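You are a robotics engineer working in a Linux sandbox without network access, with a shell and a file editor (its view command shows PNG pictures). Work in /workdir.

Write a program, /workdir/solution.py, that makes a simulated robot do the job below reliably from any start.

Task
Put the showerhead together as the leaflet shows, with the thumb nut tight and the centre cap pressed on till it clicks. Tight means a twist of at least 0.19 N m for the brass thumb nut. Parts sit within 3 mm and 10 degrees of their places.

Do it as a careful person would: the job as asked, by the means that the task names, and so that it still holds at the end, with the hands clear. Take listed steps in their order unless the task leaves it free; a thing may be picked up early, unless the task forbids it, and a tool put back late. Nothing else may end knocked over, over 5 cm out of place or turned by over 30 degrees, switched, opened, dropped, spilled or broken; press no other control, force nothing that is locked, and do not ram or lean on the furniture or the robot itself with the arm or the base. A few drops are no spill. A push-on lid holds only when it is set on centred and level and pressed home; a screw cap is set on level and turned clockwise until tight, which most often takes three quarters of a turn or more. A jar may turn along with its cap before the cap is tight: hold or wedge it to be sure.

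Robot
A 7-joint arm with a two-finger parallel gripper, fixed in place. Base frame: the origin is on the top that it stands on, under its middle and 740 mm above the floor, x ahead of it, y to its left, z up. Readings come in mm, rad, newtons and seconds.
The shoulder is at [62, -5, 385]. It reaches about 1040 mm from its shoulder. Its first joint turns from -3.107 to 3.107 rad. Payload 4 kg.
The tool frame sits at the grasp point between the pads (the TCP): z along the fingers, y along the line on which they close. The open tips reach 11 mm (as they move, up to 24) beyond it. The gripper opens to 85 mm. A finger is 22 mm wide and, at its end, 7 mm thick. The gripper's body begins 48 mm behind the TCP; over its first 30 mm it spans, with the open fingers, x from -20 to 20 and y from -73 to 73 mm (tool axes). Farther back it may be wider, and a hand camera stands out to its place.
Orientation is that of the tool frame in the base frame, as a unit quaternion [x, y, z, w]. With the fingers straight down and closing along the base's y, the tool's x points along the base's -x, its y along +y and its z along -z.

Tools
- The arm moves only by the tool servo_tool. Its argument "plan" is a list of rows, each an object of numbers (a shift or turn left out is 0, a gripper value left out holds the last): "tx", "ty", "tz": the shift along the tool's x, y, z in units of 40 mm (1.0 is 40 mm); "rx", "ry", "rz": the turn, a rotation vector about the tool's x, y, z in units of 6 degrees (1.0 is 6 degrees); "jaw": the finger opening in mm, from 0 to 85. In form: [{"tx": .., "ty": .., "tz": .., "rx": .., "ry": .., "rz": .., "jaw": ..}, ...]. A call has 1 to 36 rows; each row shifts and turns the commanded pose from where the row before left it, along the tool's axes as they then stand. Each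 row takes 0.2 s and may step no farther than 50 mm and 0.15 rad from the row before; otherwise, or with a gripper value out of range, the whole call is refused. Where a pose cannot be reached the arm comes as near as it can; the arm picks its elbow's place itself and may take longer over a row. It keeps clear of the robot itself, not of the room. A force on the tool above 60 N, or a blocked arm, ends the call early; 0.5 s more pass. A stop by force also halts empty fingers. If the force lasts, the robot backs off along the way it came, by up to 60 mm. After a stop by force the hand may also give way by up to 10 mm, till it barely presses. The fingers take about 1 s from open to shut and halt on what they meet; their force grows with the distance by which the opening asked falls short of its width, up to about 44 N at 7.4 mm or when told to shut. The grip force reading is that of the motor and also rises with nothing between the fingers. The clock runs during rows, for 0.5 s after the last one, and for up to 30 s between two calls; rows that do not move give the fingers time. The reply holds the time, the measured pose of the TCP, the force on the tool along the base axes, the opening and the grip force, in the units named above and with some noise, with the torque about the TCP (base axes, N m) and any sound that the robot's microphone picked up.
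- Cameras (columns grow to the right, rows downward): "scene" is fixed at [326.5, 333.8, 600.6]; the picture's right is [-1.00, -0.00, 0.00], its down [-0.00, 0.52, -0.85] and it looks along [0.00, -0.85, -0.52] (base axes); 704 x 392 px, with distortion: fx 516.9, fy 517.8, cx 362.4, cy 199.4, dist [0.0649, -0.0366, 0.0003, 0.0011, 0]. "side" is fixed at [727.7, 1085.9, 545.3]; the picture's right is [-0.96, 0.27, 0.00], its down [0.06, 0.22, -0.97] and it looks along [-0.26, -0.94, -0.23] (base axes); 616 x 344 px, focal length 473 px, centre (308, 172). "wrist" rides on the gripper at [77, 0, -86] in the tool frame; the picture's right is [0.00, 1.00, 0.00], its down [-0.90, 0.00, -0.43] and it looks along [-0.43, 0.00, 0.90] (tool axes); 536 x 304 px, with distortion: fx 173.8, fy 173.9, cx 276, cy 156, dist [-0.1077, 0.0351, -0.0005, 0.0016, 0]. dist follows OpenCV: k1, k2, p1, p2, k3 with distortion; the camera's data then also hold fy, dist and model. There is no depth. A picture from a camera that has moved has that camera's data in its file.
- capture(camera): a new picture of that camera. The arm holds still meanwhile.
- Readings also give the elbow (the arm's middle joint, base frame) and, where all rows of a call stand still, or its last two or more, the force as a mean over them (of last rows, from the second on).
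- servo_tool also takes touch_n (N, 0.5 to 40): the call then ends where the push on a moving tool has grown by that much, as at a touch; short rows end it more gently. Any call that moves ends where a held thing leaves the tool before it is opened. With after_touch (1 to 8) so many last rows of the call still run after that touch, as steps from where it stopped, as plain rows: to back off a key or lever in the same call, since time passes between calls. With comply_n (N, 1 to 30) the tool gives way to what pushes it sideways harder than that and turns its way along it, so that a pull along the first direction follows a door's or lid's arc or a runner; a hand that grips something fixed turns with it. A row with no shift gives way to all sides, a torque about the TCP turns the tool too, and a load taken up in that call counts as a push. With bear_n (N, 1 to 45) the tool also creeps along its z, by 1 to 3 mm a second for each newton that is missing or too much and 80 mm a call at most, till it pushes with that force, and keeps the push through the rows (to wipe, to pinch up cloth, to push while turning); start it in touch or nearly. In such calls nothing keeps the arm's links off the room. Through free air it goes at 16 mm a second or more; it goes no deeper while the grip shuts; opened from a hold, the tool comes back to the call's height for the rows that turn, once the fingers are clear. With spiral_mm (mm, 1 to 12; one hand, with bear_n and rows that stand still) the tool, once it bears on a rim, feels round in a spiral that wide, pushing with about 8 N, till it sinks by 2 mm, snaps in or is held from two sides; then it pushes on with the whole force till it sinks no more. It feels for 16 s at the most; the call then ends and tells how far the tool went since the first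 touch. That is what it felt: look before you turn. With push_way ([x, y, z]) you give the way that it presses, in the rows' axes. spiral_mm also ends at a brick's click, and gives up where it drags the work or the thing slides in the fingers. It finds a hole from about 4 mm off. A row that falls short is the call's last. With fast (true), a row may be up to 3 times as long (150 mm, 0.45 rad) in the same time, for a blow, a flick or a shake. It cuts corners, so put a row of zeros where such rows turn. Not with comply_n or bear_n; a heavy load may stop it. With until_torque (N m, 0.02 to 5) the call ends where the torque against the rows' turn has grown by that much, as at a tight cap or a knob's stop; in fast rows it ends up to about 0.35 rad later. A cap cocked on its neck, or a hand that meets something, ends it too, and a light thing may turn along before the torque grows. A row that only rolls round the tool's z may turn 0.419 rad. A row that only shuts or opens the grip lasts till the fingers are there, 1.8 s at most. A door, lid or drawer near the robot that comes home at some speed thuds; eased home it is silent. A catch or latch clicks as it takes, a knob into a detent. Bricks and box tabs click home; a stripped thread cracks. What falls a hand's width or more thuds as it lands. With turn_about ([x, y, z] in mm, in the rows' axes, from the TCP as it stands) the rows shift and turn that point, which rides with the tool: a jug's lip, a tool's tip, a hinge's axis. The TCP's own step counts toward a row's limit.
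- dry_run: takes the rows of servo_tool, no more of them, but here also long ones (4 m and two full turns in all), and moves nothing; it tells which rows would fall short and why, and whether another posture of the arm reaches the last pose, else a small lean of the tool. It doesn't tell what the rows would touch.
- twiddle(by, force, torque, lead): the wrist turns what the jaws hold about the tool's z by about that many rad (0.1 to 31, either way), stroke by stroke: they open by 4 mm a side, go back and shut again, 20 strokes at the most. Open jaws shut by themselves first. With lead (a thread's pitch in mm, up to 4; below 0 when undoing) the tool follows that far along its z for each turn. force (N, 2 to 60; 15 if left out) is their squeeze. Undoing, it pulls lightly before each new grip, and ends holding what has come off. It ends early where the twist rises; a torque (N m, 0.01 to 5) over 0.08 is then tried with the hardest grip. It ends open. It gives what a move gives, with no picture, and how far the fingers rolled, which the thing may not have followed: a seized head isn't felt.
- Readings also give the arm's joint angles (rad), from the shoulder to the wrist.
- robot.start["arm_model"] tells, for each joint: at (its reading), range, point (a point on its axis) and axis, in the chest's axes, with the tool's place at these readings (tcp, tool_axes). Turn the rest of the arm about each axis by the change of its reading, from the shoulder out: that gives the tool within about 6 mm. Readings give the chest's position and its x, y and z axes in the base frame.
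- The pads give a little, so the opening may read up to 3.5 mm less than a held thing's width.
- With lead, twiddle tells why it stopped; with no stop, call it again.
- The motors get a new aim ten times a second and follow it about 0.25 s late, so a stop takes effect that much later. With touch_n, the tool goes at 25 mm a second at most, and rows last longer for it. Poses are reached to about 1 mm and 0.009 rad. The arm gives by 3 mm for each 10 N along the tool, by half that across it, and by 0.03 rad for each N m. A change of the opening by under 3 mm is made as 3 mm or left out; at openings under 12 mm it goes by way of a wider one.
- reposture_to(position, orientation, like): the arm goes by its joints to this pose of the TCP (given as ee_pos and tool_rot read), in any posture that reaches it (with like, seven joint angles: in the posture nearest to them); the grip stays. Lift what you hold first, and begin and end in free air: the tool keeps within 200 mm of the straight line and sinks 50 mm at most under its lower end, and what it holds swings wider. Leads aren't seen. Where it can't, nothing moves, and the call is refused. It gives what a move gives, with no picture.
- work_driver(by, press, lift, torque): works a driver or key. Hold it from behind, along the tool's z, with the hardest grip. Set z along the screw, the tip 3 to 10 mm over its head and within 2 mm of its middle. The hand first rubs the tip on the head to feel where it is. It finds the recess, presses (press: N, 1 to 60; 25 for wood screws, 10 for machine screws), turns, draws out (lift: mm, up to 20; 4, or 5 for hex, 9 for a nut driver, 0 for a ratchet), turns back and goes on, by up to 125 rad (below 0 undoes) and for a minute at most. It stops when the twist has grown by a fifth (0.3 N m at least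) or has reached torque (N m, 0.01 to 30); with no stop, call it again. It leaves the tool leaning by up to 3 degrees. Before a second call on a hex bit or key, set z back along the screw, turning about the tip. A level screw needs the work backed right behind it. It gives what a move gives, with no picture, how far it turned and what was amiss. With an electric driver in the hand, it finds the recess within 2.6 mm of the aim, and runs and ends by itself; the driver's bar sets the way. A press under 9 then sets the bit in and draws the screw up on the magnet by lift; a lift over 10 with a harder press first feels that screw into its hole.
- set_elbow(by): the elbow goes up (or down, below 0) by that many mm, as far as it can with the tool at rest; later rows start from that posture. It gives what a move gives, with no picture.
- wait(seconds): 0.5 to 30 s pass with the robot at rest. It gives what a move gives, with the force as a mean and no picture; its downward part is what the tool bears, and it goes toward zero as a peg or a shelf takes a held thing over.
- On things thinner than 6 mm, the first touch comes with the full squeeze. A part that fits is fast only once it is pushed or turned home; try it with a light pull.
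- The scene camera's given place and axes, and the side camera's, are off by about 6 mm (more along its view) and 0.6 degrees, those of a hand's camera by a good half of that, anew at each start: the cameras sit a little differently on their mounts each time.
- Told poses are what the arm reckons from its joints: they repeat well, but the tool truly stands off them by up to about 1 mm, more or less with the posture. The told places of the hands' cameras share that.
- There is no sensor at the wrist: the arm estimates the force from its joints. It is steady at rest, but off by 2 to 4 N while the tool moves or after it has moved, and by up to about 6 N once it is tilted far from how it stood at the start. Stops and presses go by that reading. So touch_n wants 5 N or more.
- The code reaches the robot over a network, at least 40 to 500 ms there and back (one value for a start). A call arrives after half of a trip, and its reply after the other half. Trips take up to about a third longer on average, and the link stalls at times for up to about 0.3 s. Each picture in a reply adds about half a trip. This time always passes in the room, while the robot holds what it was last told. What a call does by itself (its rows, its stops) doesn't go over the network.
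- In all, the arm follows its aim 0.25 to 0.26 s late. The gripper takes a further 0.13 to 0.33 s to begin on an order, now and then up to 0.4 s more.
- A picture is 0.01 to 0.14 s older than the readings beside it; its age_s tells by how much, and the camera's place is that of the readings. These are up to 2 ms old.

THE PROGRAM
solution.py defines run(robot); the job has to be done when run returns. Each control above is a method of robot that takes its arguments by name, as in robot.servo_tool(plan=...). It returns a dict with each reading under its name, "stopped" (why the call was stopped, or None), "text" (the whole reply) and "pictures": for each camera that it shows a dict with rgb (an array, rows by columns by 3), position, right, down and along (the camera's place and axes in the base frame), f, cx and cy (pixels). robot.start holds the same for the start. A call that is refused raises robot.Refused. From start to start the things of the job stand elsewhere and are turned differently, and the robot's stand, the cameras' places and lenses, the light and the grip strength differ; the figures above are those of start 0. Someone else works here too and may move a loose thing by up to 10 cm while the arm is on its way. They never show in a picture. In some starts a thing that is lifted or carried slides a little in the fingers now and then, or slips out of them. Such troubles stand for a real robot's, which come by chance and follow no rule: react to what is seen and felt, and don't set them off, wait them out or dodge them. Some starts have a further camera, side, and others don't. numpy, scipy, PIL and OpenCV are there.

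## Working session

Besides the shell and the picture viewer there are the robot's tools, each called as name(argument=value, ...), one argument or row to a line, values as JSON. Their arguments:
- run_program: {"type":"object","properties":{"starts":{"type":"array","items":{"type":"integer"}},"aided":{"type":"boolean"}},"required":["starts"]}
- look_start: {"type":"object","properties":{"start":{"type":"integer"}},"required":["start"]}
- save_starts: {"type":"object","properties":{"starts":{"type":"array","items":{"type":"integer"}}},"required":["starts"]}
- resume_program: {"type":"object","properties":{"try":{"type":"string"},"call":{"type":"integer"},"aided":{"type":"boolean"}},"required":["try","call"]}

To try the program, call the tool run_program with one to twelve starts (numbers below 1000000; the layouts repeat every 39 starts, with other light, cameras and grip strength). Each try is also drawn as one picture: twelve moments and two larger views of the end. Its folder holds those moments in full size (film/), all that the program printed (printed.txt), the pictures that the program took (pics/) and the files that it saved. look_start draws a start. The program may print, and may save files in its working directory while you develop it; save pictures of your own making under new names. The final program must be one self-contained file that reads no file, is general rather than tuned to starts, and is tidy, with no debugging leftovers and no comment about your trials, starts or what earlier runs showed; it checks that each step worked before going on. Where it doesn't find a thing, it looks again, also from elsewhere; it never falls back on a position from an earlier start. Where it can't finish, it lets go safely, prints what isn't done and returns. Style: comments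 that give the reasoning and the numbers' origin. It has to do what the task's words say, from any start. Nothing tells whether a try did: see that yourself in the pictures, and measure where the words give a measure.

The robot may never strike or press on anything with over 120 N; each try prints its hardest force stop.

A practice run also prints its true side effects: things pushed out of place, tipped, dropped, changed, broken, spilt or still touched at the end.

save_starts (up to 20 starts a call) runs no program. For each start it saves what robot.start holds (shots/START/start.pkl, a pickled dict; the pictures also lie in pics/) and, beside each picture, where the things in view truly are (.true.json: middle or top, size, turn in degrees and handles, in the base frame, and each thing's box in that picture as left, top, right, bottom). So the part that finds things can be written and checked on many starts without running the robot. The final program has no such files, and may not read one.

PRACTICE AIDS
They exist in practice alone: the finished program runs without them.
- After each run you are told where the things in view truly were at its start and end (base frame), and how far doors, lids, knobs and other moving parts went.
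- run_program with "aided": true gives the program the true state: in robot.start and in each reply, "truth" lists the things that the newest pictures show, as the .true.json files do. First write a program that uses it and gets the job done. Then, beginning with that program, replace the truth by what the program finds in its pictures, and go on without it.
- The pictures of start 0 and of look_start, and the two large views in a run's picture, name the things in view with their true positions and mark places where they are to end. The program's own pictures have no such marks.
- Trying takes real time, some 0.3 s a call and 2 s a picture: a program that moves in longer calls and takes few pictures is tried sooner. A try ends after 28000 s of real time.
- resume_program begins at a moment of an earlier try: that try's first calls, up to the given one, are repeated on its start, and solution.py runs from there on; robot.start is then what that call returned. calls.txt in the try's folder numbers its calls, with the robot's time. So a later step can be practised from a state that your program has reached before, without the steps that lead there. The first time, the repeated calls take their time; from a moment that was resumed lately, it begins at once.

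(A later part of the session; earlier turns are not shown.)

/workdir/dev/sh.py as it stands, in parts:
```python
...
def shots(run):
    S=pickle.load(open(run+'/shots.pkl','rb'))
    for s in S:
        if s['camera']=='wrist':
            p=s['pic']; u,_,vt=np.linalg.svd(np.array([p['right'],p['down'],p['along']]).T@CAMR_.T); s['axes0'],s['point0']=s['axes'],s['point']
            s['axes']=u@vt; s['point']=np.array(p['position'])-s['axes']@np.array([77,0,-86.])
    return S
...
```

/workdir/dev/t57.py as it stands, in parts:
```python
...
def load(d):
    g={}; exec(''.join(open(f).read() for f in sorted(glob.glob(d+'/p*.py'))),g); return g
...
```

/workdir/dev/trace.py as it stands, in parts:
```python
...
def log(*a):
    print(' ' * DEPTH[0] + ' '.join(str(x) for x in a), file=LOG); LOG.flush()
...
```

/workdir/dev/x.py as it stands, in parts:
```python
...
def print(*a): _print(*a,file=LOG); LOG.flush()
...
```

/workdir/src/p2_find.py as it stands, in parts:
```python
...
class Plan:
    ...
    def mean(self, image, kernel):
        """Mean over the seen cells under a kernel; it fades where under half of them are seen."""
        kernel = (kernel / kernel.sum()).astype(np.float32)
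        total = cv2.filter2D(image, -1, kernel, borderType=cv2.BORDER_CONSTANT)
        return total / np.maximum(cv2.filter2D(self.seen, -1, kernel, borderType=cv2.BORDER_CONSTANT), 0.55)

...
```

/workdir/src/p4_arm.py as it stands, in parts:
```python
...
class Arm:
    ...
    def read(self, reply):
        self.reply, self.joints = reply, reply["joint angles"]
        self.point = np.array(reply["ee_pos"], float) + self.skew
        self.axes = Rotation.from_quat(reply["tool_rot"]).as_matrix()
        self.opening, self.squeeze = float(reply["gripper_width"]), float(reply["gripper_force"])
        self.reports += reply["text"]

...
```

```bash
cd /workdir && cat src/p5_plan.py; sed -n 1,275p src/p6_job.py
```

```text
# ======== Choosing where the hand goes

LEANS = np.radians([0, 4, -4, 8, -8, 12, -12, 16, -16, 20, -20, 24, -24, 28, 32, 36, 40])
YAWS = np.radians(np.arange(0, 360, 5))
# A quarter turn apart: at these leans the camera, and the box opposite to it, stay some 15 mm above the table.
TIPPING = (rad(-38), rad(52))
# The mat does not stand on its edge: it is turned 8 degrees further, so that it falls over onto its back.
FLIPPING = (rad(52), rad(-46))
# Where the tips cannot reach below the mat, they ride over its rim. It is then taken by its nozzles, which squash.
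NOZZLES = MAT._replace(radius=22.0, depth=5.4)

# A part in the hand: its foot in the tool's frame, the hand's lean that keeps it level, the opening read, and how the
# part's square hole stands to the hand's yaw.
Hold = namedtuple("Hold", "part foot lean width quarter")


def hand_points(pose, opening):
    """Points on the outside of finger tips, links, camera, the box opposite to it and the wrist."""
    half, tip = opening / 2, tip_reach(opening)
    points = np.vstack([box_corners((-13, 0, 13), (-half - 10, -half - 4, half + 4, half + 10), (tip - 3, tip - 14)),
                        box_corners((-16, 0, 16), (-half - 20, half + 20), (tip - 24,)),
                        box_corners((-22, 0, 22), (-half - 34, half + 34), (tip - 45,)),
                        box_corners((60, 80, 100), (-22, 0, 22), (-66,)),
                        box_corners((-60,), (-25, 0, 25), (-60,)),
                        box_corners((-40, 40), (-40, 40), (-130, -220, -310))])
    return pose.point + points @ tool_axes(pose.yaw, pose.lean).T


class Room:
    """A map of the table, from all pictures so far.

    Where none has shown ground over a wide area, something tall may stand: the leaflet, or a wall behind the
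    table. Where the newest shows bare table, a part can be set down."""
    CELL, HALF = 5.0, 1150.0

    def __init__(self):
        self.bare = self.ground = self.depths = self.points = None

    def add(self, view):
        plan = Plan(view, np.zeros(2), self.HALF, 0.0, self.CELL)
        if self.points is None:
            self.points, self.bare, self.ground = plan.points, np.zeros_like(plan.seen), np.zeros_like(plan.seen)
        # A slanting view is left out: there a camera's small turn on its mount shifts the map by centimetres.
        seen = (plan.seen > 0.99) & (view.position[2] > 0.45 * np.linalg.norm(plan.points - view.position, axis=-1))
        self.bare[seen] = cv2.medianBlur(plan.of("table"), 3)[seen]
        ground = cv2.morphologyEx((plan.of("ground") > 0.8) * np.float32(seen), cv2.MORPH_OPEN, np.ones((7, 7)))
        self.ground = np.maximum(self.ground, ground)
        # The robot's own foot is no obstacle, since the arm keeps clear of it by itself.
        unknown = np.uint8((self.ground == 0) & (np.linalg.norm(self.points - ARM_AXIS, axis=-1) > 230))
        # Tall is what holds a circle of 160 mm, as the leaflet does and the cradle does not, and its corners.
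        tall = unknown * (self.inside(self.inside(unknown) < 80) < 110)
        self.depths = self.inside(tall) - self.inside(1 - tall)

    def vacate(self, place, radius):
        self.bare[np.linalg.norm(self.points - place, axis=-1) < radius] = 1.0

    def inside(self, region):
        return self.CELL * cv2.distanceTransform(np.uint8(region), cv2.DIST_L2, 5)

    def at(self, layer, points):
        cells = np.clip(np.round((points[..., :2] + self.HALF) / self.CELL).astype(int), 0, len(layer) - 1)
        return layer[cells[..., 1], cells[..., 0]]

    def depth(self, points):
        """How far points lie within the outline of something tall; below zero, how far from it."""
        return self.at(self.depths, points)

    def intrusion(self, pose, opening=85.0):
        """How far the hand reaches into that outline, with a margin of 15 mm."""
        points = hand_points(pose, opening)
        return float(np.max(self.depth(points[points[:, 2] < 285]) + 15, initial=0.0))

    def lets_tip(self, part, place, yaw):
        """Whether the hand can lean both ways over a part at this place. Its camera then comes down 135 mm ahead."""
        poses = [Pose(at_height(place, 40.0), yaw, lean) for lean in TIPPING]
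        x, y = np.meshgrid(np.arange(-150, 151, 5.0), np.arange(-part.radius - 35, part.radius + 36, 5.0))
        strip = np.stack([x, y, 0 * x], -1)[np.hypot(x, y) > part.radius + 20]
        return (all(reachable(pose) and not self.intrusion(pose, free_opening(part)) for pose in poses)
                and self.at(self.bare, place + strip @ turn(UP * yaw).T).min() > 0.3)

    def spare_place(self, hold, near):
        """A roomy place on bare table, 330 to 650 mm from the arm's axis, and a yaw at which the held part can be set
        down there: if possible, one at which it could then be tipped, even if it lies 10 degrees off."""
        score = np.minimum(self.inside(self.bare > 0.5), 100) - 0.1 * np.linalg.norm(self.points - near, axis=-1)
        score -= 1000 * (np.abs(np.linalg.norm(self.points - ARM_AXIS, axis=-1) - 490) > 160)
        score, points = score[::6, ::6].ravel(), self.points[::6, ::6].reshape(-1, 3)
        options = [(points[k], azimuth(points[k]) + rad(side * degrees)) for k in np.argsort(-score)[:300]
                   if score[k] > score.max() - 90 for degrees in (85, 100, 70, 115, 130, 0) for side in (1, -1)]
        for offs in ((0, -10, 10), (0,), ()):
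            for place, yaw in options:
                if (all(self.lets_tip(hold.part, place, yaw + rad(off)) for off in offs)
                        and all(reachable(carrying(hold, place + z * UP, yaw)) for z in (0, 120))):
                    return place, yaw
        return options[0]

    def lookouts(self, near):
        """Places within reach from which to search the table, well clear of any wall, nearest first."""
        reach = np.linalg.norm(self.points - ARM_AXIS, axis=-1)
        left, places = self.points[(self.depths < -130) & (reach > 300) & (reach < 720)], []
        while len(left):
            places.append(left[np.argmin(np.linalg.norm(left - near, axis=1))])
            left = left[np.linalg.norm(left - places[-1], axis=1) > 230]
        return places


def viewpoints(target, z, slants):
    """For each yaw, the pose at height z from which the camera looks at the target as steeply as it can, with the line
    of sight between these two angles to the tool's axis. The picture ends at 16 degrees; the fingers begin at -35."""
    for yaw in azimuth(target) + np.radians([0, 30, -30, 60, -60, 90, -90, 120, -120]):
        for lean in LEANS:
            camera = tool_axes(yaw, lean) @ CAMERA
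            sight = np.clip(0.0, lean + rad(slants[0]), lean + rad(slants[1]))
            ahead = camera @ heading(yaw) + (z + camera[2] - target[2]) * math.tan(sight)
            pose = Pose(at_height(target - ahead * heading(yaw), z), yaw, lean)
            if reachable(pose):
                yield pose
                break


def tips_at(point, yaw, lean, opening):
    """The pose that puts the point midway between the finger tips."""
    return Pose(point - tip_reach(opening) * tool_axes(yaw, lean)[:, 2], yaw, lean)


def grip_pose(part, foot, yaw, lean):
    """A leaning finger ends in a slanting edge, 22 mm long. Its low corner has to clear the table, so a part that lies
    there is taken nearer to that corner. The limiter is taken 3.5 mm further from it than the edge's middle, since its
    socket is too near the post for a finger on that side."""
    slope, half = abs(math.tan(lean)), 11 * math.cos(lean)
    if part is LIMITER:
        lowest, span = part.depth, half + 3.5
    else:
        lowest = 0.8 - foot[2]
        span = float(np.clip((part.depth + 1 - lowest) / max(slope, 1e-6), 5.0, half))
    depth = max(part.depth, lowest + span * slope) + (half - span) * slope
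    tips = foot + (half - span) * (1 if lean > 0 else -1) * heading(yaw) + depth * UP
    return tips_at(tips, yaw, lean, grip_width(part))


def grips(part, foot, yaws=YAWS):
    """For each yaw, the grip that leans least."""
    for yaw in yaws:
        for lean in LEANS:
            pose = grip_pose(part, foot, yaw, lean)
            if reachable(pose) and reachable(raised(pose, 60)):
                yield pose
                break


def tipping_grip(part, middle, yaw, leans, after):
    """The grip from which the hand can lean over and set the part down with its middle at the height after.

    At either lean, the low corner of the finger tips just clears the table."""
    ups = np.array([tool_axes(0.0, lean)[2, ::2] for lean in leans])
    x, z = np.linalg.solve(ups, np.array([middle[2], after]) - 0.8 - 11 * np.abs(ups[:, 0]))
    return tips_at(middle - tool_axes(yaw, leans[0]) @ [x, 0.0, z], yaw, leans[0], 2 * part.radius)


def crowding(views, part, foot):
    """A function of the hand's pose at this part: how many of its low points may be inside something. A point is free
    if some view shows table, rack or the part itself behind it; below the rack's rails, table is the better."""
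    rims = np.vstack([circle(foot + z * UP, part.radius + 2, LIGHT).points for z in (0.0, part.height)])
    hulls = [cv2.convexHull(np.round(view.project(rims)).astype(np.int32)) for view in views]
    grounds = [cv2.fillConvexPoly(view.classes["ground"].copy(), hull, 1.0) for view, hull in zip(views, hulls)]

    def crowded(pose):
        points = hand_points(pose, free_opening(part))
        points = points[points[:, 2] < 125]
        free = np.max([view.sample(ground, view.project(points)) for view, ground in zip(views, grounds)], axis=0)
        oak = views[-1].sample(views[-1].classes["oak"], views[-1].project(points))
        return float((1 - free + 0.5 * oak * (points[:, 2] < SEAL.rest)).sum())

    return crowded


def carrying(hold, foot, yaw):
    """The pose that brings the held part's foot to this point."""
    return Pose(foot - tool_axes(yaw, hold.lean) @ hold.foot, yaw, hold.lean)


def grip_width(part):
    return part.jaw if part is SEAL else 2 * part.radius


def free_opening(part):
    """Opening at which the fingers pass the part. Within the seal they still straddle post and limiter."""
    return 24.0 if part is SEAL else 2 * part.radius + 13


def fallen(part):
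    """How to grip a part that lies anyhow: as low as can be. Fingers that shut fully would stand a flat one on end."""
    return part if part is SEAL else part._replace(depth=1.0, jaw=51.0 if part in (MAT, PLATE) else 0.0)


# ======== The job

# Poses for measuring the camera's mount: turn from the azimuth (degrees) and distance back from the post (mm).
CALIBRATION = ((0, 60), (-90, 60), (-90, 0), (0, 0), (90, 0), (90, 60))
# Where a part that catches is tried next: mm along and across the hand's yaw, and degrees of twist. The play is about
# 0.7 mm and 5 degrees each way. The fingers centre a part across the hand, so it is mostly off along it.
HOPS = ((0, 0, 0), (1.2, 0, 0), (-1.2, 0, 0), (0, 0, 6), (0, 0, -6), (0, 1, 0), (0, -1, 0), (2.4, 0, 0), (-2.4, 0, 0),
        (1, 0, 6), (-1, 0, 6), (1, 0, -6), (-1, 0, -6), (3.6, 0, 0), (-3.6, 0, 0))
# Height of the nut's foot where its thread begins, and of the TCP where the hand and what it holds clear the post.
THREAD_START, OVER_POST = 79.1, 130.0
# A part is home when its top is felt within this many mm of its place; the task allows 3.
HOME = 2.0
# Setting a fallen part right may take four attempts in which nothing else goes wrong.
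ATTEMPTS = 20


class Job:
    def __init__(self, robot):
        self.arm, self.room = Arm(robot), Room()
        self.cameras = [name for name in robot.start["pictures"] if name != "wrist"]
        self.overviews = [self.arm.view_of(picture, name) for name, picture in robot.start["pictures"].items()]
        for view in self.overviews:
            self.room.add(view)
        self.origin, self.yaw, self.hold = None, None, None
        self.begin_part()

    def begin_part(self):
        """Of the part whose turn it is: whether it may no longer stand as it was laid out, where it was last seen,
        where its top is thought to point (zero: unknown), and the yaws at which it has been gripped."""
        self.astray, self.last_seen, self.top, self.tried = False, [], np.zeros(3), []

    def travel(self, goal, z, jaw=None, step=40.0):
        """By way of height z, or over everything where something tall may stand between here and there."""
        arm, room = self.arm, self.room
        arm.rise(z)
        route = arm.route(above(goal, max(z, goal.point[2])), 20.0)
        intrusions = [room.intrusion(pose) for pose in [arm.aim, *route]]
        if max(intrusions) > max(intrusions[0], intrusions[-1]) + 30:
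            z = HIGH
        arm.travel(goal, z, jaw, step)

    def on_body(self, points):
        """Points in the body's frame."""
        return (points - self.origin) @ turn(UP * self.yaw)

    # ---- Finding things

    def look_at(self, target, z, slants):
        """A picture from the viewpoint that keeps best clear of tall things, or from the next if the arm does not get
        there. The leaflet leans back, so that the hand may reach a little way into its outline."""
        poses = [(self.room.intrusion(pose), pose) for pose in viewpoints(target, z, slants)]
        poses = [(depth / 3 + abs(wrist_turn(pose)) / rad(30) + abs(pose.lean) / rad(4), pose)
                 for depth, pose in poses if depth < 45]
        for _, pose in sorted(poses, key=lambda option: option[0])[:5]:
            with suppress(Miss):
                self.travel(pose, z, jaw=85)
                view = self.arm.look()
                self.room.add(view)
                return view
        return None

    def survey(self, target, slants=(-15, -15)):
        with suppress(Miss):
            self.arm.unfold()
        return self.look_at(target, HIGH, slants)

    def guesses(self, spot, first=()):
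        """Places worth a look: where spot(view) points in the pictures at hand, then in new ones, then all over the
        table, with more pictures from the fixed cameras, for which the arm may have been in the way."""
        visited = list(first)

        def best_of(views):
            places = []
            for _, point, *_ in sorted((found for view in views for found in spot(view)), key=lambda found: -found[0]):
                new = all(np.linalg.norm((point - place)[:2]) > 70 for place in visited)
                if new and len(places) < 2 and self.room.depth(point) < 60:
                    places.append(point)
                    visited.append(point)
            return places

        yield from first
        yield from best_of(self.overviews)
        yield from best_of([self.arm.look(name) for name in self.cameras])
        for number, place in enumerate(self.room.lookouts(visited[0] if visited else self.arm.point)):
            yield place
            if number % 3 == 0:
                yield from best_of([self.arm.look(name) for name in self.cameras])

    def find_body(self):
        """Find the body, and on its cradle measure how the wrist camera sits on its mount."""
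        for guess in self.guesses(lambda view: spot_body(view, ARM_AXIS, 950)):
            view = self.survey(guess)
            for _, point, yaw in spot_body(view, guess, 400) if view else []:
                fit = fit_outlines([view], cradle_outlines, upright, [*point[:2], yaw], [30, 30, 0.2], [10, 6, 3, 2])
                if fit.share > 0.6 and self.room.depth(point) < 0 and self.calibrate(view, fit.values):
                    self.overviews.append(view)
                    return
        raise Trouble("the body was not found")

    def calibrate(self, first, values):
        """The cradle stands still while the hand turns over it, so a fit to all views also gives the camera's mount."""
        post, views = at_height(values, 0.0), [first]
        for degrees, back in CALIBRATION:
            yaw = azimuth(post) + rad(degrees)
            pose = Pose(at_height(post - back * heading(yaw), OVER_POST), yaw, 0.0)
            if self.room.intrusion(pose) < 45:
                with suppress(Miss):
                    self.travel(pose, OVER_POST)
                    views.append(self.arm.look())

        def place(values):
            for view in views:
                view.remount(values[3:])
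            return upright(values)

        fit = fit_outlines(views, body_outlines, place, [*values, *np.zeros(6)],
                           [10, 10, 0.1, 3, 3, 4, 0.006, 0.006, 0.006], [7, 5, 3, 2, 2])
        if fit.share < 0.7 or len(views) < 4:
            return False
        self.origin, self.yaw, self.arm.mount = at_height(fit.values, 0.0), fit.values[2], fit.values[3:]
        return True

    def spot(self, view, part, middle, half, depth=-5.0):
        """Body and leaflet share their colours with the parts, so what is spotted there does not count."""
        return [(score, point) for score, point in spot_part(view, part, middle, half, self.astray)
                if off_body(self.on_body(point)) > 0 and self.room.depth(point) < depth]

    def close_in(self, part, point):
        """A view from straight above what was spotted at this point, its score there, and its place."""
        for _ in range(3):
            view = self.look_at(point, LOW, (-20, 3))
            found = self.spot(view, part, point, 150) if view else []
            if not found:
                break
            if np.linalg.norm((found[0][1] - point)[:2]) < 25:
                return view, *found[0]
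            point = found[0][1]
        return None, 0.0, point

    def locate(self, part):
        """The part's middle, the way that its top points, and the views of it. It is measured from straight above,
        where neither its height nor the blur of its outline shifts it."""
        # A part that has not come with a second grip is lower than it looked.
        rests = {0.0, part.rest} if len(self.tried) < 2 else {0.0}
        for guess in self.guesses(lambda view: self.spot(view, part, ARM_AXIS, 950, math.inf), self.last_seen):
            high = self.survey(guess)
            for _, point in self.spot(high, part, guess, 290)[:2] if high else []:
                low, score, point = self.close_in(part, point)
                middle, top = lie_of(low, part, point, rests) if low else (None, None)
                if top is not None or (self.astray and score > (0.65 if part is PLATE else 0.45)):
                    self.last_seen = [middle]
                    self.overviews[len(self.cameras) + 2:] = [high]
                    return middle, top, [high, low]
        if self.astray:
            raise Trouble(f"the {part.name} was not found")
        self.astray = True
        return self.locate(part)

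    # ---- Taking a part

    def choose_grip(self, part, poses, crowded):
        """The grip that is least crowded, then least leaning, then easiest on the wrist, and unlike those tried."""
        options = [(crowded(pose) + self.room.intrusion(pose, free_opening(part)) / 5
                    + abs(pose.lean) / rad(4) + abs(wrist_turn(pose)) / rad(60)
                    + sum(8 * max(math.cos(2 * (pose.yaw - old)), 0) for old in self.tried), pose) for pose in poses]
        if not options:
            raise Trouble(f"the {part.name} is out of reach")
        return min(options, key=lambda option: option[0])[1]

    def approach(self, part, pose):
        self.tried.append(pose.yaw)
        self.travel(pose, LOW, jaw=free_opening(part))

    def fetch(self, part):
        """Find the part, see from close by that it is still there, and take it."""
        earlier = self.last_seen
        middle, top, views = self.locate(part)
        # Only a standing cup and the mat show which end is their top.
        if top is not None and top @ self.top < -0.5 and not (part in (*HOLLOWS, MAT) and top[2]):
            top = -top
        if top is None or top[2] < 0.5:
            self.set_right(part, middle, top, views)
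            raise Miss(f"the {part.name} had fallen over")
        foot = middle - part.height / 2 * UP
        shape, yaws = part, YAWS
        if part is MAT and foot[2] < 2.5:
            shape, yaws = NOZZLES, quarter_heading(views[-1], part, foot)[0] + YAWS[::9]
        pose = self.choose_grip(shape, grips(shape, foot, yaws), crowding(views, part, foot))
        self.approach(shape, raised(pose, 45))
        view = self.arm.look()
        fit = fit_part(view, part, foot)
        # What is found at the same place twice has not been moved, even if it looks odd from close by.
        twice = any(np.linalg.norm(middle - place) < 4 for place in earlier)
        if (fit.share < 0.4 or np.linalg.norm(fit.values - foot) > 4) and not twice:
            self.tried.pop()
            raise Miss(f"the {part.name} is no longer where it was")
        self.grip(shape, foot, pose)
        quarter = quarter_heading(view, part, foot)[0] if part in (MAT, PLATE) else 0.0
        self.hold = self.hold._replace(part=part, quarter=quarter - pose.yaw)

    def grip(self, part, foot, pose, clear=30.0):
        """Take the part and lift it gently. One that is astray may rest on something; it is taken all the same, but
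        then it is not known how it sits in the fingers."""
        arm = self.arm
        arm.move(raised(pose, clear), step=15)
        untouched, self.astray = not self.astray, True
        early = not arm.sink(pose, step=5) and arm.point[2] > pose.point[2] + 2
        if early and untouched:
            raise Miss(f"the fingers met something at the {part.name}")
        if early:
            arm.go(raised(arm.aim, 1.0 + tip_reach(grip_width(part)) - tip_reach(arm.opening)))
        elif abs(arm.point[2] - pose.point[2]) > 0.7:
            arm.go(raised(arm.aim, 0.7 * (pose.point[2] - arm.point[2])))
        arm.reports = ""
        arm.set_jaw(part.jaw)
        self.hold = Hold(part, (foot - arm.point) @ arm.axes * [1, 0, 1], pose.lean, arm.opening, 0.0)
        # Something that does not come with a pull of 25 N is not a loose part.
        lifted = raised(arm.aim, 15)
        if self.holding():
            arm.go(lifted, step=5, touch_n=25.0)
        if not self.holding() or arm.point[2] < lifted.point[2] - 4:
            self.release()
            raise Miss(f"the {part.name} is not between the fingers")
        # The rubber parts squash, so that their width tells nothing.
        if early or part.name not in (SEAL.name, MAT.name) and abs(self.hold.width - 2 * part.radius) > 3.5:
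            self.hold = self.hold._replace(lean=0.0)
            raise Miss(f"the {part.name} sits askew in the fingers")

    def holding(self):
        """Fingers that are spread inside the seal fold at any touch, so that their opening tells nothing. Otherwise
        what is much narrower or wider than the part is something else, such as a peg or rail of the rack."""
        arm, hold = self.arm, self.hold
        if hold is None or arm.reported("left the tool"):
            return False
        least = hold.width - 3 if hold.part in PARTS and hold.part is not MAT else 0.0
        most = 2 * math.hypot(hold.part.radius, hold.part.height / 2) + 3
        return hold.part is SEAL or (max(least, 0.7 * hold.part.radius) < arm.opening < most and arm.squeeze > 0.5)

    def release(self):
        arm, part = self.arm, self.hold.part
        self.hold = None
        if part is SEAL:
            # Closing fingers reach further, so the hand first makes room for that.
            arm.go(raised(arm.aim, 1.5))
            arm.set_jaw(free_opening(part) + 2)
        else:
            arm.set_jaw(min(max(arm.opening, 2 * part.radius) + 10, 85))
        arm.go(raised(arm.aim, 15), step=6)
        arm.rise(OVER_POST)

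    def set_down(self, place, yaw, z):
        """Carry the held part at height z to a place, or as far as the arm gets, and lower it until it rests."""
        arm, pose, top = self.arm, carrying(self.hold, place, yaw), self.top @ self.arm.axes
        with suppress(Miss):
            self.travel(raised(pose, max(25.0, z - pose.point[2])), z, step=25)
        if self.holding():
            arm.sink(raised(arm.aim, pose.point[2] - 25 - arm.aim.point[2]), push=6.0)
        self.last_seen, self.top = [at_height(arm.point + arm.axes @ self.hold.foot, 0.0)], arm.axes @ top
        self.release()

    def put_down(self):
        """Set a part that is still in the hand down on bare table; one that is not is looked for below the hand."""
        if self.holding():
            self.set_down(*self.room.spare_place(self.hold, self.arm.point), OVER_POST + 10)
        elif self.hold:
            # Fingers that lose their part close on whatever comes next, such as the post.
            self.last_seen, self.top = [at_height(self.arm.point, 0.0)], np.zeros(3)
            self.release()
        self.arm.rise(LOW)

    # ---- Rescuing a part that has fallen

    def set_right(self, part, middle, top, views):
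```

```bash
cd /workdir && sed -n 276,560p src/p6_job.py; cat dev/sh.py dev/S.sh
```

```text
        """Tip a fallen part's top up by a quarter turn. Where there is no room for that, or where the part lies askew,
        it is only taken up, to be set down on bare table. A flat one on its edge is set down aslant, to topple."""
        arm, foot = self.arm, at_height(middle, 0.0)
        lying = top is not None and not top[2]
        topples = lying and part in (MAT, PLATE)
        self.top = np.zeros(3) if top is None or topples else top
        ways = [math.atan2(top[1], top[0])] if lying else YAWS
        shape = fallen(part) if top is None or part is SEAL else part._replace(
            depth=1.0, height=2 * part.radius if lying else part.height)
        after = part.height / 2 if lying else part.radius
        swings = ((math.pi, FLIPPING),) if part is MAT else ((0.0, TIPPING), (math.pi, TIPPING[::-1]))
        # The mat is so flat that it has to be held near a corner of the pads.
        tippings = [tipping_grip(part, middle, way + about, leans, 17.5 if part is MAT else after)
                    for way in ways for about, leans in swings
                    if self.top.any() and self.room.lets_tip(shape, foot, way + about)]
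        plain = grips(shape, foot, [ways[0], ways[0] + math.pi] if lying else YAWS)
        if part is SEAL:
            # The fingers have to go down astride a rail that the seal has fallen over.
            rail, way = rail_within(views[-1], foot)
            tippings, plain = [], grips(part, (foot + rail) / 2, way + YAWS[::18])
        pose = self.choose_grip(shape, tippings or plain, crowding(views, shape, foot))
        self.approach(shape, raised(pose._replace(lean=pose.lean / 2) if tippings else pose, 90))
        self.grip(shape, foot, pose, clear=shape.height + 13 if tippings else 60.0)
        if tippings:
            lean, held = sum(swings[0][1]) - pose.lean, self.hold.foot + middle[2] * arm.axes[2]
            self.hold = self.hold._replace(lean=lean, foot=held - after * tool_axes(0.0, lean)[2])
            self.set_down(foot, pose.yaw, 0.0)
            arm.move(arm.aim._replace(lean=0.0))
        elif top is not None:
            self.room.vacate(foot, part.radius + 15)
            self.hold = self.hold._replace(lean=pose.lean + rad(30) * topples)

    def newcomer(self, part, before):
        """What has appeared on the body or against it since that picture, which may lie any way and mirror anything:
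        about where its foot is, the heading of its long axis and its stretch, or None."""
        self.travel(before.pose, HIGH, jaw=85)
        after = self.arm.look()
        plan, change = novelty(before, after, self.origin)
        size = math.hypot(part.radius, part.height / 2) + 2
        # The place that the part was taken from has changed too, but shows only rack or table.
        change *= 1 - plan.of("ground" if part.rest else "table")
        if part is LIMITER:
            # It is as dark as its socket, but nothing else is green.
            change = plan.of("green")
        points = self.on_body(plan.points)
        close = off_body(points) < part.radius
        if part.rest:
            close &= plan.ring(plan.of("oak"), 0, size + 10) < 0.15
        # What the chrome handle mirrors changes by itself. Of the parts, the plate on edge covers least: 200 square mm.
        area = math.pi * size ** 2 * plan.ring(change * ((abs(points[..., 1]) > 14) | (points[..., 0] < 37)), 0, size)
        found = plan.peaks(area * close, 3 * part.radius + 30, size, most=1)
        if not found:
            return None
        point = found[0][1]
        for _ in range(3):
            point, way, stretch = blob_of(plan, change * (np.linalg.norm(plan.points - point, axis=-1) < size + 6))
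        if part is SEAL:
            # The head mirrors the seal, which shifts the middle of what has changed, but not the ring itself.
            for _, point, _ in plan.peaks(plan.ring(change, 23, 30) * close, 0.7, size, most=1):
                stretch = 0.0
        floor = stack_under(part) if np.linalg.norm((point - self.origin)[:2]) < 30 else 0.0
        sight = point - after.position
        return at_height(point + sight * (floor + part.height / 2 + 10 - point[2]) / sight[2], floor), way, stretch

    def seems_home(self, part, before):
        """Whether a part that has left the hand may have fallen into its place, or the seal anywhere round the post."""
        found = before and self.newcomer(part, before)
        return bool(found) and np.linalg.norm((found[0] - self.seat_of(part))[:2]) < (18 if part is SEAL else 6)

    def clear_body(self, part, before):
        """Take the part off the body, if it lies there, and set it down on bare table. However a round part leans, its
        level diameter is the long axis of its outline, and the fingers close along that."""
        shape, openings = fallen(part), (free_opening(part), 16.0 if part is SEAL else 2 * part.radius)
        for _ in range(6):
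            found = self.newcomer(part, before)
            if found is None:
                return True
            foot, way, stretch = found

            def crowded(pose):
                points = self.on_body(np.vstack([hand_points(pose, opening) for opening in openings]))
                on_limiter = (np.linalg.norm((points - SOCKET)[:, :2], axis=1) < 9) & (points[:, 2] < 50)
                return (2.0 * (in_body(points, stack_under(part)) | (on_limiter & (part is not LIMITER))).sum()
                        + 0.3 * np.linalg.norm((pose.point - foot)[:2])
                        + 60 * stretch * math.cos(pose.yaw - way) ** 2 * (part is not LIMITER))

            poses = [pose._replace(point=pose.point + aside * heading(pose.yaw))
                     for pose in grips(shape, foot, YAWS[::2]) for aside in (0, -4, 4, -8, 8)]
            pose = self.choose_grip(shape, poses, crowded)
            with suppress(Miss):
                self.approach(shape, above(pose, OVER_POST))
                self.grip(shape, foot, pose, clear=OVER_POST - pose.point[2])
            self.put_down()
        return False

    # ---- Fitting it

    def seat_of(self, part):
        return at_height(self.origin + (SOCKET[0] * heading(self.yaw) if part is LIMITER else 0.0), part.seat)

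    def placing_yaw(self):
        """Of the yaws that suit the held part, the reachable one that is easiest on the wrist."""
        hold = self.hold
        if hold.part is LIMITER:
            # The wide side of the grip goes towards the handle, as far as the wrist can turn.
            outward = azimuth(self.origin)
            return outward + np.clip(wrap(self.yaw + math.pi * (hold.lean > 0) - outward), -rad(168), rad(168))
        if hold.part is SEAL:
            # The fingers stand inside the ring, to either side of the limiter.
            yaws = self.yaw + np.radians([0, 180])
        elif hold.part in (MAT, PLATE):
            yaws = self.yaw - hold.quarter + np.radians([0, 90, 180, 270])
        else:
            yaws = YAWS
        poses = [carrying(hold, self.seat_of(hold.part), yaw) for yaw in yaws]
        return min(poses, key=lambda pose: abs(wrist_turn(pose)) + 10 * (not reachable(pose))
                   + self.room.intrusion(pose) / 30).yaw

    def bring(self):
        """Carry the held part to just above the post."""
        pose = carrying(self.hold, at_height(self.seat_of(self.hold.part), POST_TOP + 10), self.placing_yaw())
        self.travel(pose, pose.point[2], step=30)

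    def feel_down(self, seat, yaw, caught=None):
        """Lower the held part towards its seat. Where it catches, lift it a little and try beside that place; where it
        then goes further and catches again, begin anew from there. Returns how far above the seat it ends."""
        arm, hold = self.arm, self.hold
        for along, across, twist in HOPS[caught is not None:]:
            if twist and hold.part not in (MAT, PLATE):
                continue
            place = seat + turn(UP * yaw) @ [along, across, 0]
            pose = carrying(hold, place, yaw + rad(twist))
            if caught is not None:
                arm.go(raised(arm.aim, 2.0))
            arm.go(pose._replace(point=at_height(pose.point, arm.aim.point[2])))
            if self.holding():
                # The rubber mat is a push fit on the post's square and takes about 10 N.
                arm.sink(raised(pose, -6), push=16.0 if hold.part is MAT else 8.0)
            if not self.holding():
                raise Miss(f"the {hold.part.name} slipped out")
            gap = (arm.point + arm.axes @ hold.foot - seat)[2]
            if gap < hold.part.near:
                return gap
            if caught is not None and gap < caught - 2:
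                return self.feel_down(place, pose.yaw, gap)
            caught = gap if caught is None else caught
        return gap

    def lower(self):
        """Thread the held part down the post until it rests on its seat, and let it go."""
        part = self.hold.part
        seat = at_height(self.seat_of(part), THREAD_START if part is NUT else part.seat)
        gap = self.feel_down(seat, self.placing_yaw())
        if gap > part.slack:
            raise Miss(f"the {part.name} does not go down to its seat")
        if part is NUT and gap < -3:
            # The nut looks the same both ways, but only the right way up does it take the thread.
            self.top = -UP
            raise Miss("the thumb nut is upside down")
        if part is CAP:
            self.arm.sink(raised(self.arm.aim, -16), push=22.0, step=2.0)
        self.release()

    def hover(self, point, degrees, opening):
        """Bring the hand above a point, at this angle to the handle or half a turn from it, whichever is nearer.
        Returns the pose that puts the finger tips at the point."""
        pose = min((tips_at(point, self.yaw + rad(degrees + about), 0.0, opening) for about in (0, 180)),
                   key=lambda pose: abs(wrap(pose.yaw - self.arm.aim.yaw)) + 10 * (not reachable(pose)))
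        self.travel(above(pose, OVER_POST), OVER_POST, jaw=opening)
        return pose

    def feel_top(self, part, push):
        """Press the part home with the finger tips; returns how far its top then stands above where it belongs. The
        limp seal may be only partly in its groove, so it is felt twice, crosswise."""
        arm, excesses = self.arm, []
        top = self.seat_of(part) + part.height * UP + (6.5 * heading(self.yaw) if part is LIMITER else 0.0)
        for degrees in (45, -45) if part is SEAL else (0,):
            arm.sink(raised(self.hover(top, degrees, part.feel), -12), push)
            excesses.append(arm.point[2] - tip_reach(arm.opening) - top[2])
            arm.rise(OVER_POST + 5)
        return max(excesses, key=abs)

    def centre_seal(self):
        """Shove a seal that lies beside its groove into it, with fingers that close to just its width, from three
        sides. The hand rises as they close, so that the tips stay 2 mm above the handle."""
        arm, level = self.arm, at_height(self.origin, 40.0)
        for degrees in (60, 0, -60):
            pose = self.hover(level, degrees, 85.0)
            if arm.sink(raised(pose, 1.0)):
                for opening in (76.0, 67.0, 2 * SEAL.radius):
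                    arm.go(tips_at(level, pose.yaw, 0.0, opening))
                    arm.set_jaw(opening)
                arm.set_jaw(70)
            arm.rise(OVER_POST + 5)

    def screw_down(self, undo_first):
        """Run the nut down its thread in slow strokes, which end where the twist has grown past the 0.19 N m asked.

        The twist that the arm reads wanders by nearly as much, so that a few stops prove nothing: the nut is tight when
        six strokes in a row stop at once. A weak grip slips at about 0.25 N m and so stops only now and then. There,
        three stops count that come well after the six turns (38 rad) that the thread takes."""
        arm, stroke, turned, prompt, late = self.arm, 3.6, 0.0, 0, 0
        pose = tips_at(at_height(self.origin, NUT.seat + 4), azimuth(self.origin) + stroke / 2, 0.0, 2 * NUT.radius)
        first = pose._replace(yaw=pose.yaw - stroke) if undo_first else pose
        self.travel(above(first, OVER_POST), OVER_POST, jaw=38)
        arm.sink(first)
        for number in range(-1 if undo_first else 0, 32):
            arm.set_jaw(0)
            if abs(arm.opening - 2 * NUT.radius) > 3:
                arm.set_jaw(38)
                raise Miss("the thumb nut is not on the post")
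            if number < 0:
                arm.roll(-stroke)
                continue
            # A light push downwards makes the thread catch.
            arm.go(raised(arm.aim, -1.0))
            stopped = not arm.roll(stroke, step=0.1, until_torque=0.25 if turned < 50 else 0.2)
            angle = wrap(pose.yaw - arm.aim.yaw - stroke / 2) + stroke / 2
            turned += angle
            prompt, late = prompt + 1 if angle < 0.8 else 0, late + (stopped and turned > 42)
            arm.set_jaw(38)
            if prompt == 6 or late == 3:
                break
            arm.roll(-angle)
            arm.move(pose)
        arm.rise(OVER_POST)
        return prompt == 6 or late == 3

    def fit(self, part):
        """Put one part in its place, and make sure that it is there."""
        self.begin_part()
        # The cap snaps on at about 10 N.
        arm, on_head, excess, push = self.arm, False, 0.0, 25.0 if part is CAP else 10.0
        before = self.survey(self.origin, (-20, 3))
        for _ in range(ATTEMPTS):
            try:
                # The seal is easier to shove into its groove than to take off the head again.
                slipped = not self.holding() and (self.hold is not None or part is SEAL and self.astray)
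                self.put_down()
                if not (on_head or slipped and self.seems_home(part, before)):
                    if self.astray and before and not self.clear_body(part, before):
                        before = None
                    self.fetch(part)
                    self.bring()
                    self.lower()
                tight = part is not NUT or self.screw_down(on_head and excess > HOME)
                excess = self.feel_top(part, push)
                if excess > HOME:
                    if part is SEAL:
                        self.centre_seal()
                    self.feel_top(part, push + 8)
                if abs(excess) > HOME:
                    excess = self.feel_top(part, push)
                if abs(excess) < HOME and tight and (part is not CAP or arm.reported("snap", "click")):
                    return
                on_head, self.last_seen = part is NUT, [self.origin]
            except Miss:
                on_head = False
        raise Trouble(f"the {part.name} could not be fitted")


def run(robot):
    job, todo = Job(robot), list(PARTS)
    try:
        job.find_body()
        while todo:
            job.fit(todo[0])
            todo.pop(0)
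        print("The showerhead is put together.")
    except (Trouble, robot.Refused) as trouble:
        print(f"Stopped: {trouble}. Not fitted: {', '.join(part.name for part in todo)}.")
    try:
        job.put_down()
    except (Trouble, robot.Refused) as trouble:
        print(f"The hand could not be withdrawn: {trouble}.")
exec(open('/workdir/dev/lib.py').read())
def shots(run):
    S=pickle.load(open(run+'/shots.pkl','rb'))
    for s in S:
        if s['camera']=='wrist':
            p=s['pic']; u,_,vt=np.linalg.svd(np.array([p['right'],p['down'],p['along']]).T@CAMR_.T); s['axes0'],s['point0']=s['axes'],s['point']
            s['axes']=u@vt; s['point']=np.array(p['position'])-s['axes']@np.array([77,0,-86.])
    return S
def mk(s,classes=True,mount=None):
    v=View(s['pic']); v.tool=(s['point'],s['axes']) if s['camera']=='wrist' else None
    if v.tool: v.remount(s['mount'] if mount is None else mount); v.mask_hand(s['opening'])
    if classes: v.tint=table_tint(v); v.classes=colour_classes(v)
    return v
def partof(s): return [p for p in PARTS if p.name==s['part']][0]
def truth(s,name=None):
    t=[x for x in s['truth'] or [] if (name or s['part']) in x['name']]
    return (np.array([*t[0]['centre'][:2],t[0]['foot_top_z'][0]]),t[0]) if t else (None,None)
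def draw(v,outs,o,A,h,size=340):
    px=v.project(o); x0,y0=px[0]-h,px[1]-h; k=size/(2*h)
    M=np.array([[k,0,-(x0)*k],[0,k,-(y0)*k]]); im=cv2.warpAffine(vis.gain(v.rgb),M,(size,size),flags=cv2.INTER_CUBIC)
    for ol in outs:
        if len(ol.points):
            for p in v.project(o+ol.points@A.T): cv2.circle(im,(int(round((p[0]-x0)*k)),int(round((p[1]-y0)*k))),1,(255,0,255),-1)
    return im
python3 /workdir/dev/s.py $1 | sed -E 's/ top[-+][01]\.[0-9]//g; s/G(-?[0-9]*) (1[3-6]|3[0-5])\.[0-9]/G\1/g; s/(flow|spray|nozzle|face|thumb|centre) //g; s/![a-z]* had fallen over!/FO/g; s/![a-z]* is not between fingers!/NB/g; s/![a-z]* sits askew in fingers!/ASK/g; s/![a-z]* is no longer where it was!/MOVED/g; s/ -?0\.[0-9]\b//g; s/( c)+ / c.. /g' | cut -c1-${2:-700}
```

```bash
cd /workdir && cat > dev/t63.py <<'EOF'
import pickle,glob,numpy as np,sys,re
from scipy.spatial.transform import Rotation as Ro
np.set_printoptions(precision=2,suppress=True,linewidth=200)
CA=np.array([[0,1,0],[-0.9024,0,-0.4311],[-0.4311,0,0.9024]]).T
C=np.array([77,0,-86.])
for run in sorted(glob.glob('/workdir/runs/06[3457]_start*'))[:]:
    try: S=[s for s in pickle.load(open(run+'/shots.pkl','rb')) if s['camera']=='wrist']
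    except Exception as e: continue
    m=re.findall(r'END .*\[([^\]]*)\]\s*$',open(run+'/log.txt').read())
    if not m: continue
    skew=np.array(m[-1].split(),float)
    D=[];R=[]
    n=len(S)
    for k in range(n-1,-1,-1):
        s=S[k];p=s['pic']; u,_,vt=np.linalg.svd(np.array([p['right'],p['down'],p['along']]).T@CA.T); A=u@vt
        diff=np.array(p['position'])-A@C-s['point']
        skew=skew-diff/(k+2)
        D.append(diff+skew);R.append(A)
    D=np.array(D);R=np.array(R)
    M=np.vstack([np.hstack([A,np.eye(3)]) for A in R]+[np.diag([0,0,0,0,0,3.])]); y=np.r_[D.ravel(),np.zeros(6)]
    x=np.linalg.lstsq(M,y,rcond=None)[0]; res=(y-M@x)[:-6].reshape(-1,3)
    print(run[-12:],n,'e',x[:3],'s',x[3:],'res',res.std(0),'mean',D.mean(0),'sd',D.std(0))
EOF
python3 dev/t63.py
```

```text
063_start125 40 e [-0.12 -0.03  0.25] s [-1.    0.43 -0.01] res [0.2  0.2  0.31] mean [-1.02  0.52 -0.26] sd [0.2  0.2  0.31]
063_start126 40 e [-0.11 -0.04  0.29] s [ 0.7  -0.8  -0.01] res [0.17 0.19 0.24] mean [ 0.69 -0.69 -0.3 ] sd [0.17 0.19 0.24]
063_start127 40 e [-0.32  0.06  0.16] s [-0.41 -0.56 -0.03] res [0.3  0.36 0.3 ] mean [-0.58 -0.35 -0.2 ] sd [0.32 0.37 0.31]
063_start128 49 e [-0.22 -0.13  0.19] s [-0.44 -0.96  0.  ] res [0.21 0.31 0.28] mean [-0.37 -0.75 -0.19] sd [0.22 0.33 0.29]
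063_start129 46 e [-0.17 -0.07  0.17] s [0.16 0.78 0.02] res [0.3  0.28 0.31] mean [ 0.08  0.9  -0.15] sd [0.32 0.29 0.31]
063_start130 40 e [-0.24  0.01  0.18] s [ 0.31  0.61 -0.  ] res [0.29 0.25 0.27] mean [ 0.14  0.51 -0.18] sd [0.31 0.26 0.27]
063_start131 44 e [-0.08 -0.11  0.25] s [ 0.46  0.78 -0.03] res [0.26 0.25 0.29] mean [ 0.37  0.86 -0.29] sd [0.27 0.25 0.29]
063_start132 40 e [-0.15  0.14  0.26] s [ 0.42 -0.76 -0.04] res [0.25 0.27 0.3 ] mean [ 0.27 -0.68 -0.3 ] sd [0.25 0.29 0.3 ]
063_start133 43 e [0.07 0.   0.15] s [-0.61  0.5  -0.03] res [0.31 0.27 0.43] mean [-0.58  0.44 -0.18] sd [0.31 0.27 0.42]
063_start134 40 e [-0.28 -0.04  0.51] s [ 0.18 -0.99 -0.02] res [0.25 0.21 0.19] mean [ 0.1  -0.77 -0.53] sd [0.25 0.24 0.2 ]
063_start135 40 e [-0.11 -0.14  0.33] s [-0.02 -0.91 -0.01] res [0.23 0.24 0.27] mean [ 0.07 -0.79 -0.35] sd [0.24 0.25 0.27]
063_start136 40 e [ 0.2  -0.02  0.51] s [-0.45 -0.94 -0.03] res [0.24 0.27 0.28] mean [-0.33 -1.08 -0.54] sd [0.27 0.25 0.28]
064_start137 43 e [-0.2   0.01  0.18] s [-0.48 -0.84 -0.01] res [0.21 0.24 0.25] mean [-0.53 -0.68 -0.19] sd [0.23 0.25 0.24]
064_start138 40 e [-0.15 -0.14  0.11] s [-1.22  0.41 -0.02] res [0.28 0.17 0.31] mean [-1.31  0.56 -0.13] sd [0.29 0.17 0.32]
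064_start139 40 e [-0.12  0.06  0.21] s [-0.19  1.05 -0.01] res [0.24 0.26 0.3 ] mean [-0.25  1.15 -0.22] sd [0.24 0.26 0.3 ]
064_start140 40 e [-0.29 -0.01  0.2 ] s [ 0.01  0.52 -0.05] res [0.36 0.36 0.59] mean [-0.12  0.73 -0.28] sd [0.35 0.39 0.6 ]
064_start141 46 e [-0.14  0.05  0.35] s [-0.93 -0.11 -0.01] res [0.19 0.26 0.3 ] mean [-0.94 -0.23 -0.36] sd [0.19 0.26 0.3 ]
064_start142 40 e [-0.13 -0.16  0.26] s [ 0.5  -0.61 -0.01] res [0.26 0.21 0.23] mean [ 0.61 -0.48 -0.27] sd [0.27 0.22 0.23]
064_start143 43 e [-0.08 -0.36  0.29] s [-0.7  -0.76 -0.02] res [0.28 0.27 0.32] mean [-0.42 -0.59 -0.31] sd [0.28 0.32 0.32]
064_start144 40 e [-0.09 -0.06  0.19] s [-0.61 -0.72  0.01] res [0.16 0.18 0.21] mean [-0.6  -0.64 -0.17] sd [0.16 0.19 0.21]
064_start145 40 e [-0.14 -0.13  0.1 ] s [-0.25 -0.41  0.  ] res [0.26 0.27 0.39] mean [-0.19 -0.26 -0.1 ] sd [0.27 0.27 0.39]
064_start146 45 e [-0.13 -0.1   0.22] s [ 0.94  0.08 -0.01] res [0.17 0.25 0.27] mean [ 0.98  0.2  -0.23] sd [0.19 0.26 0.27]
064_start147 40 e [-0.11  0.17  0.27] s [-0.77 -0.36 -0.04] res [0.27 0.3  0.38] mean [-0.66 -0.48 -0.33] sd [0.26 0.31 0.38]
064_start148 43 e [-0.09 -0.2   0.28] s [-0.9   0.44 -0.01] res [0.33 0.33 0.35] mean [-0.79  0.6  -0.29] sd [0.33 0.34 0.35]
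065_start149 40 e [-0.13  0.    0.15] s [ 0.68 -0.36 -0.05] res [0.23 0.35 0.36] mean [ 0.64 -0.26 -0.21] sd [0.22 0.35 0.36]
065_start150 44 e [-0.21 -0.09  0.27] s [-0.84 -0.56 -0.02] res [0.26 0.31 0.31] mean [-0.82 -0.37 -0.3 ] sd [0.28 0.3  0.31]
065_start151 59 e [-0.09  0.02  0.29] s [-1.   -0.37 -0.02] res [0.3  0.27 0.28] mean [-1.06 -0.42 -0.31] sd [0.31 0.27 0.29]
065_start152 23 e [-1.43  0.03  3.19] s [0.  1.1 0. ] res [0.25 0.21 0.45] mean [-0.2   2.17 -3.19] sd [0.77 0.58 0.45]
065_start153 40 e [-0.18 -0.04  0.24] s [ 0.26 -0.81 -0.03] res [0.34 0.29 0.42] mean [ 0.25 -0.67 -0.28] sd [0.36 0.29 0.42]
065_start154 40 e [-0.03 -0.03  0.29] s [ 0.01 -0.74  0.01] res [0.2  0.18 0.19] mean [-0.   -0.71 -0.28] sd [0.21 0.18 0.19]
065_start155 40 e [-0.19 -0.15  0.15] s [ 0.17  0.8  -0.04] res [0.25 0.29 0.41] mean [ 0.25  0.99 -0.21] sd [0.25 0.3  0.41]
065_start156 40 e [-0.22  0.11  0.09] s [-0.13  0.69 -0.01] res [0.17 0.17 0.25] mean [-0.29  0.81 -0.09] sd [0.19 0.19 0.25]
065_start157 43 e [-0.06  0.04  0.34] s [-0.36 -0.69 -0.01] res [0.24 0.23 0.37] mean [-0.41 -0.68 -0.35] sd [0.25 0.22 0.37]
065_start158 44 e [-0.02  0.02  0.29] s [-0.38  0.92 -0.02] res [0.24 0.21 0.24] mean [-0.39  0.92 -0.31] sd [0.24 0.21 0.24]
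065_start159 43 e [-0.08 -0.    0.32] s [-0.11 -0.77 -0.01] res [0.28 0.25 0.34] mean [-0.14 -0.71 -0.33] sd [0.28 0.25 0.34]
065_start160 43 e [-0.26 -0.25  0.22] s [-0.59  0.33 -0.02] res [0.28 0.31 0.54] mean [-0.53  0.62 -0.25] sd [0.33 0.31 0.54]
067_start152 101 e [-1.61  0.12  3.12] s [-0.03  0.86 -0.  ] res [0.3  0.31 0.3 ] mean [-0.02  2.25 -3.13] sd [0.79 0.44 0.3 ]
067_start161 44 e [-0.18 -0.28  0.19] s [ 0.61  0.15 -0.04] res [0.24 0.22 0.34] mean [ 0.74  0.41 -0.25] sd [0.27 0.24 0.34]
067_start162 40 e [-0.02 -0.07  0.33] s [-0.26  1.07  0.  ] res [0.19 0.2  0.23] mean [-0.21  1.12 -0.33] sd [0.2  0.2  0.23]
067_start163 40 e [-0.06  0.04  0.2 ] s [ 0.73 -0.06  0.  ] res [0.23 0.29 0.26] mean [ 0.68 -0.02 -0.19] sd [0.23 0.29 0.26]
067_start164 40 e [-0.16 -0.02  0.28] s [ 0.05  0.67 -0.  ] res [0.21 0.19 0.27] mean [ 0.    0.79 -0.29] sd [0.21 0.2  0.27]
067_start165 40 e [-0.21 -0.19  0.29] s [-0.75  0.32 -0.  ] res [0.16 0.18 0.19] mean [-0.68  0.56 -0.29] sd [0.2  0.2  0.19]
067_start166 40 e [-0.04 -0.02  0.21] s [ 0.61  0.69 -0.02] res [0.23 0.27 0.31] mean [ 0.61  0.73 -0.24] sd [0.22 0.27 0.31]
067_start167 40 e [-0.15  0.22  0.14] s [ 0.43  0.82 -0.  ] res [0.26 0.23 0.32] mean [ 0.22  0.9  -0.14] sd [0.28 0.25 0.32]
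067_start168 40 e [-0.11 -0.15  0.27] s [-0.97  0.27  0.02] res [0.27 0.19 0.27] mean [-0.99  0.43 -0.25] sd [0.29 0.2  0.26]
067_start169 40 e [-0.17 -0.01  0.16] s [ 0.82 -0.25 -0.08] res [0.34 0.24 0.39] mean [ 0.7  -0.31 -0.26] sd [0.34 0.23 0.4 ]
067_start170 40 e [-0.23 -0.09  0.35] s [0.12 0.71 0.01] res [0.2  0.23 0.29] mean [-0.09  0.73 -0.34] sd [0.22 0.25 0.29]
067_start171 46 e [-0.24 -0.07  0.08] s [ 0.52  0.31 -0.  ] res [0.19 0.2  0.3 ] mean [ 0.52  0.52 -0.09] sd [0.22 0.21 0.3 ]
```

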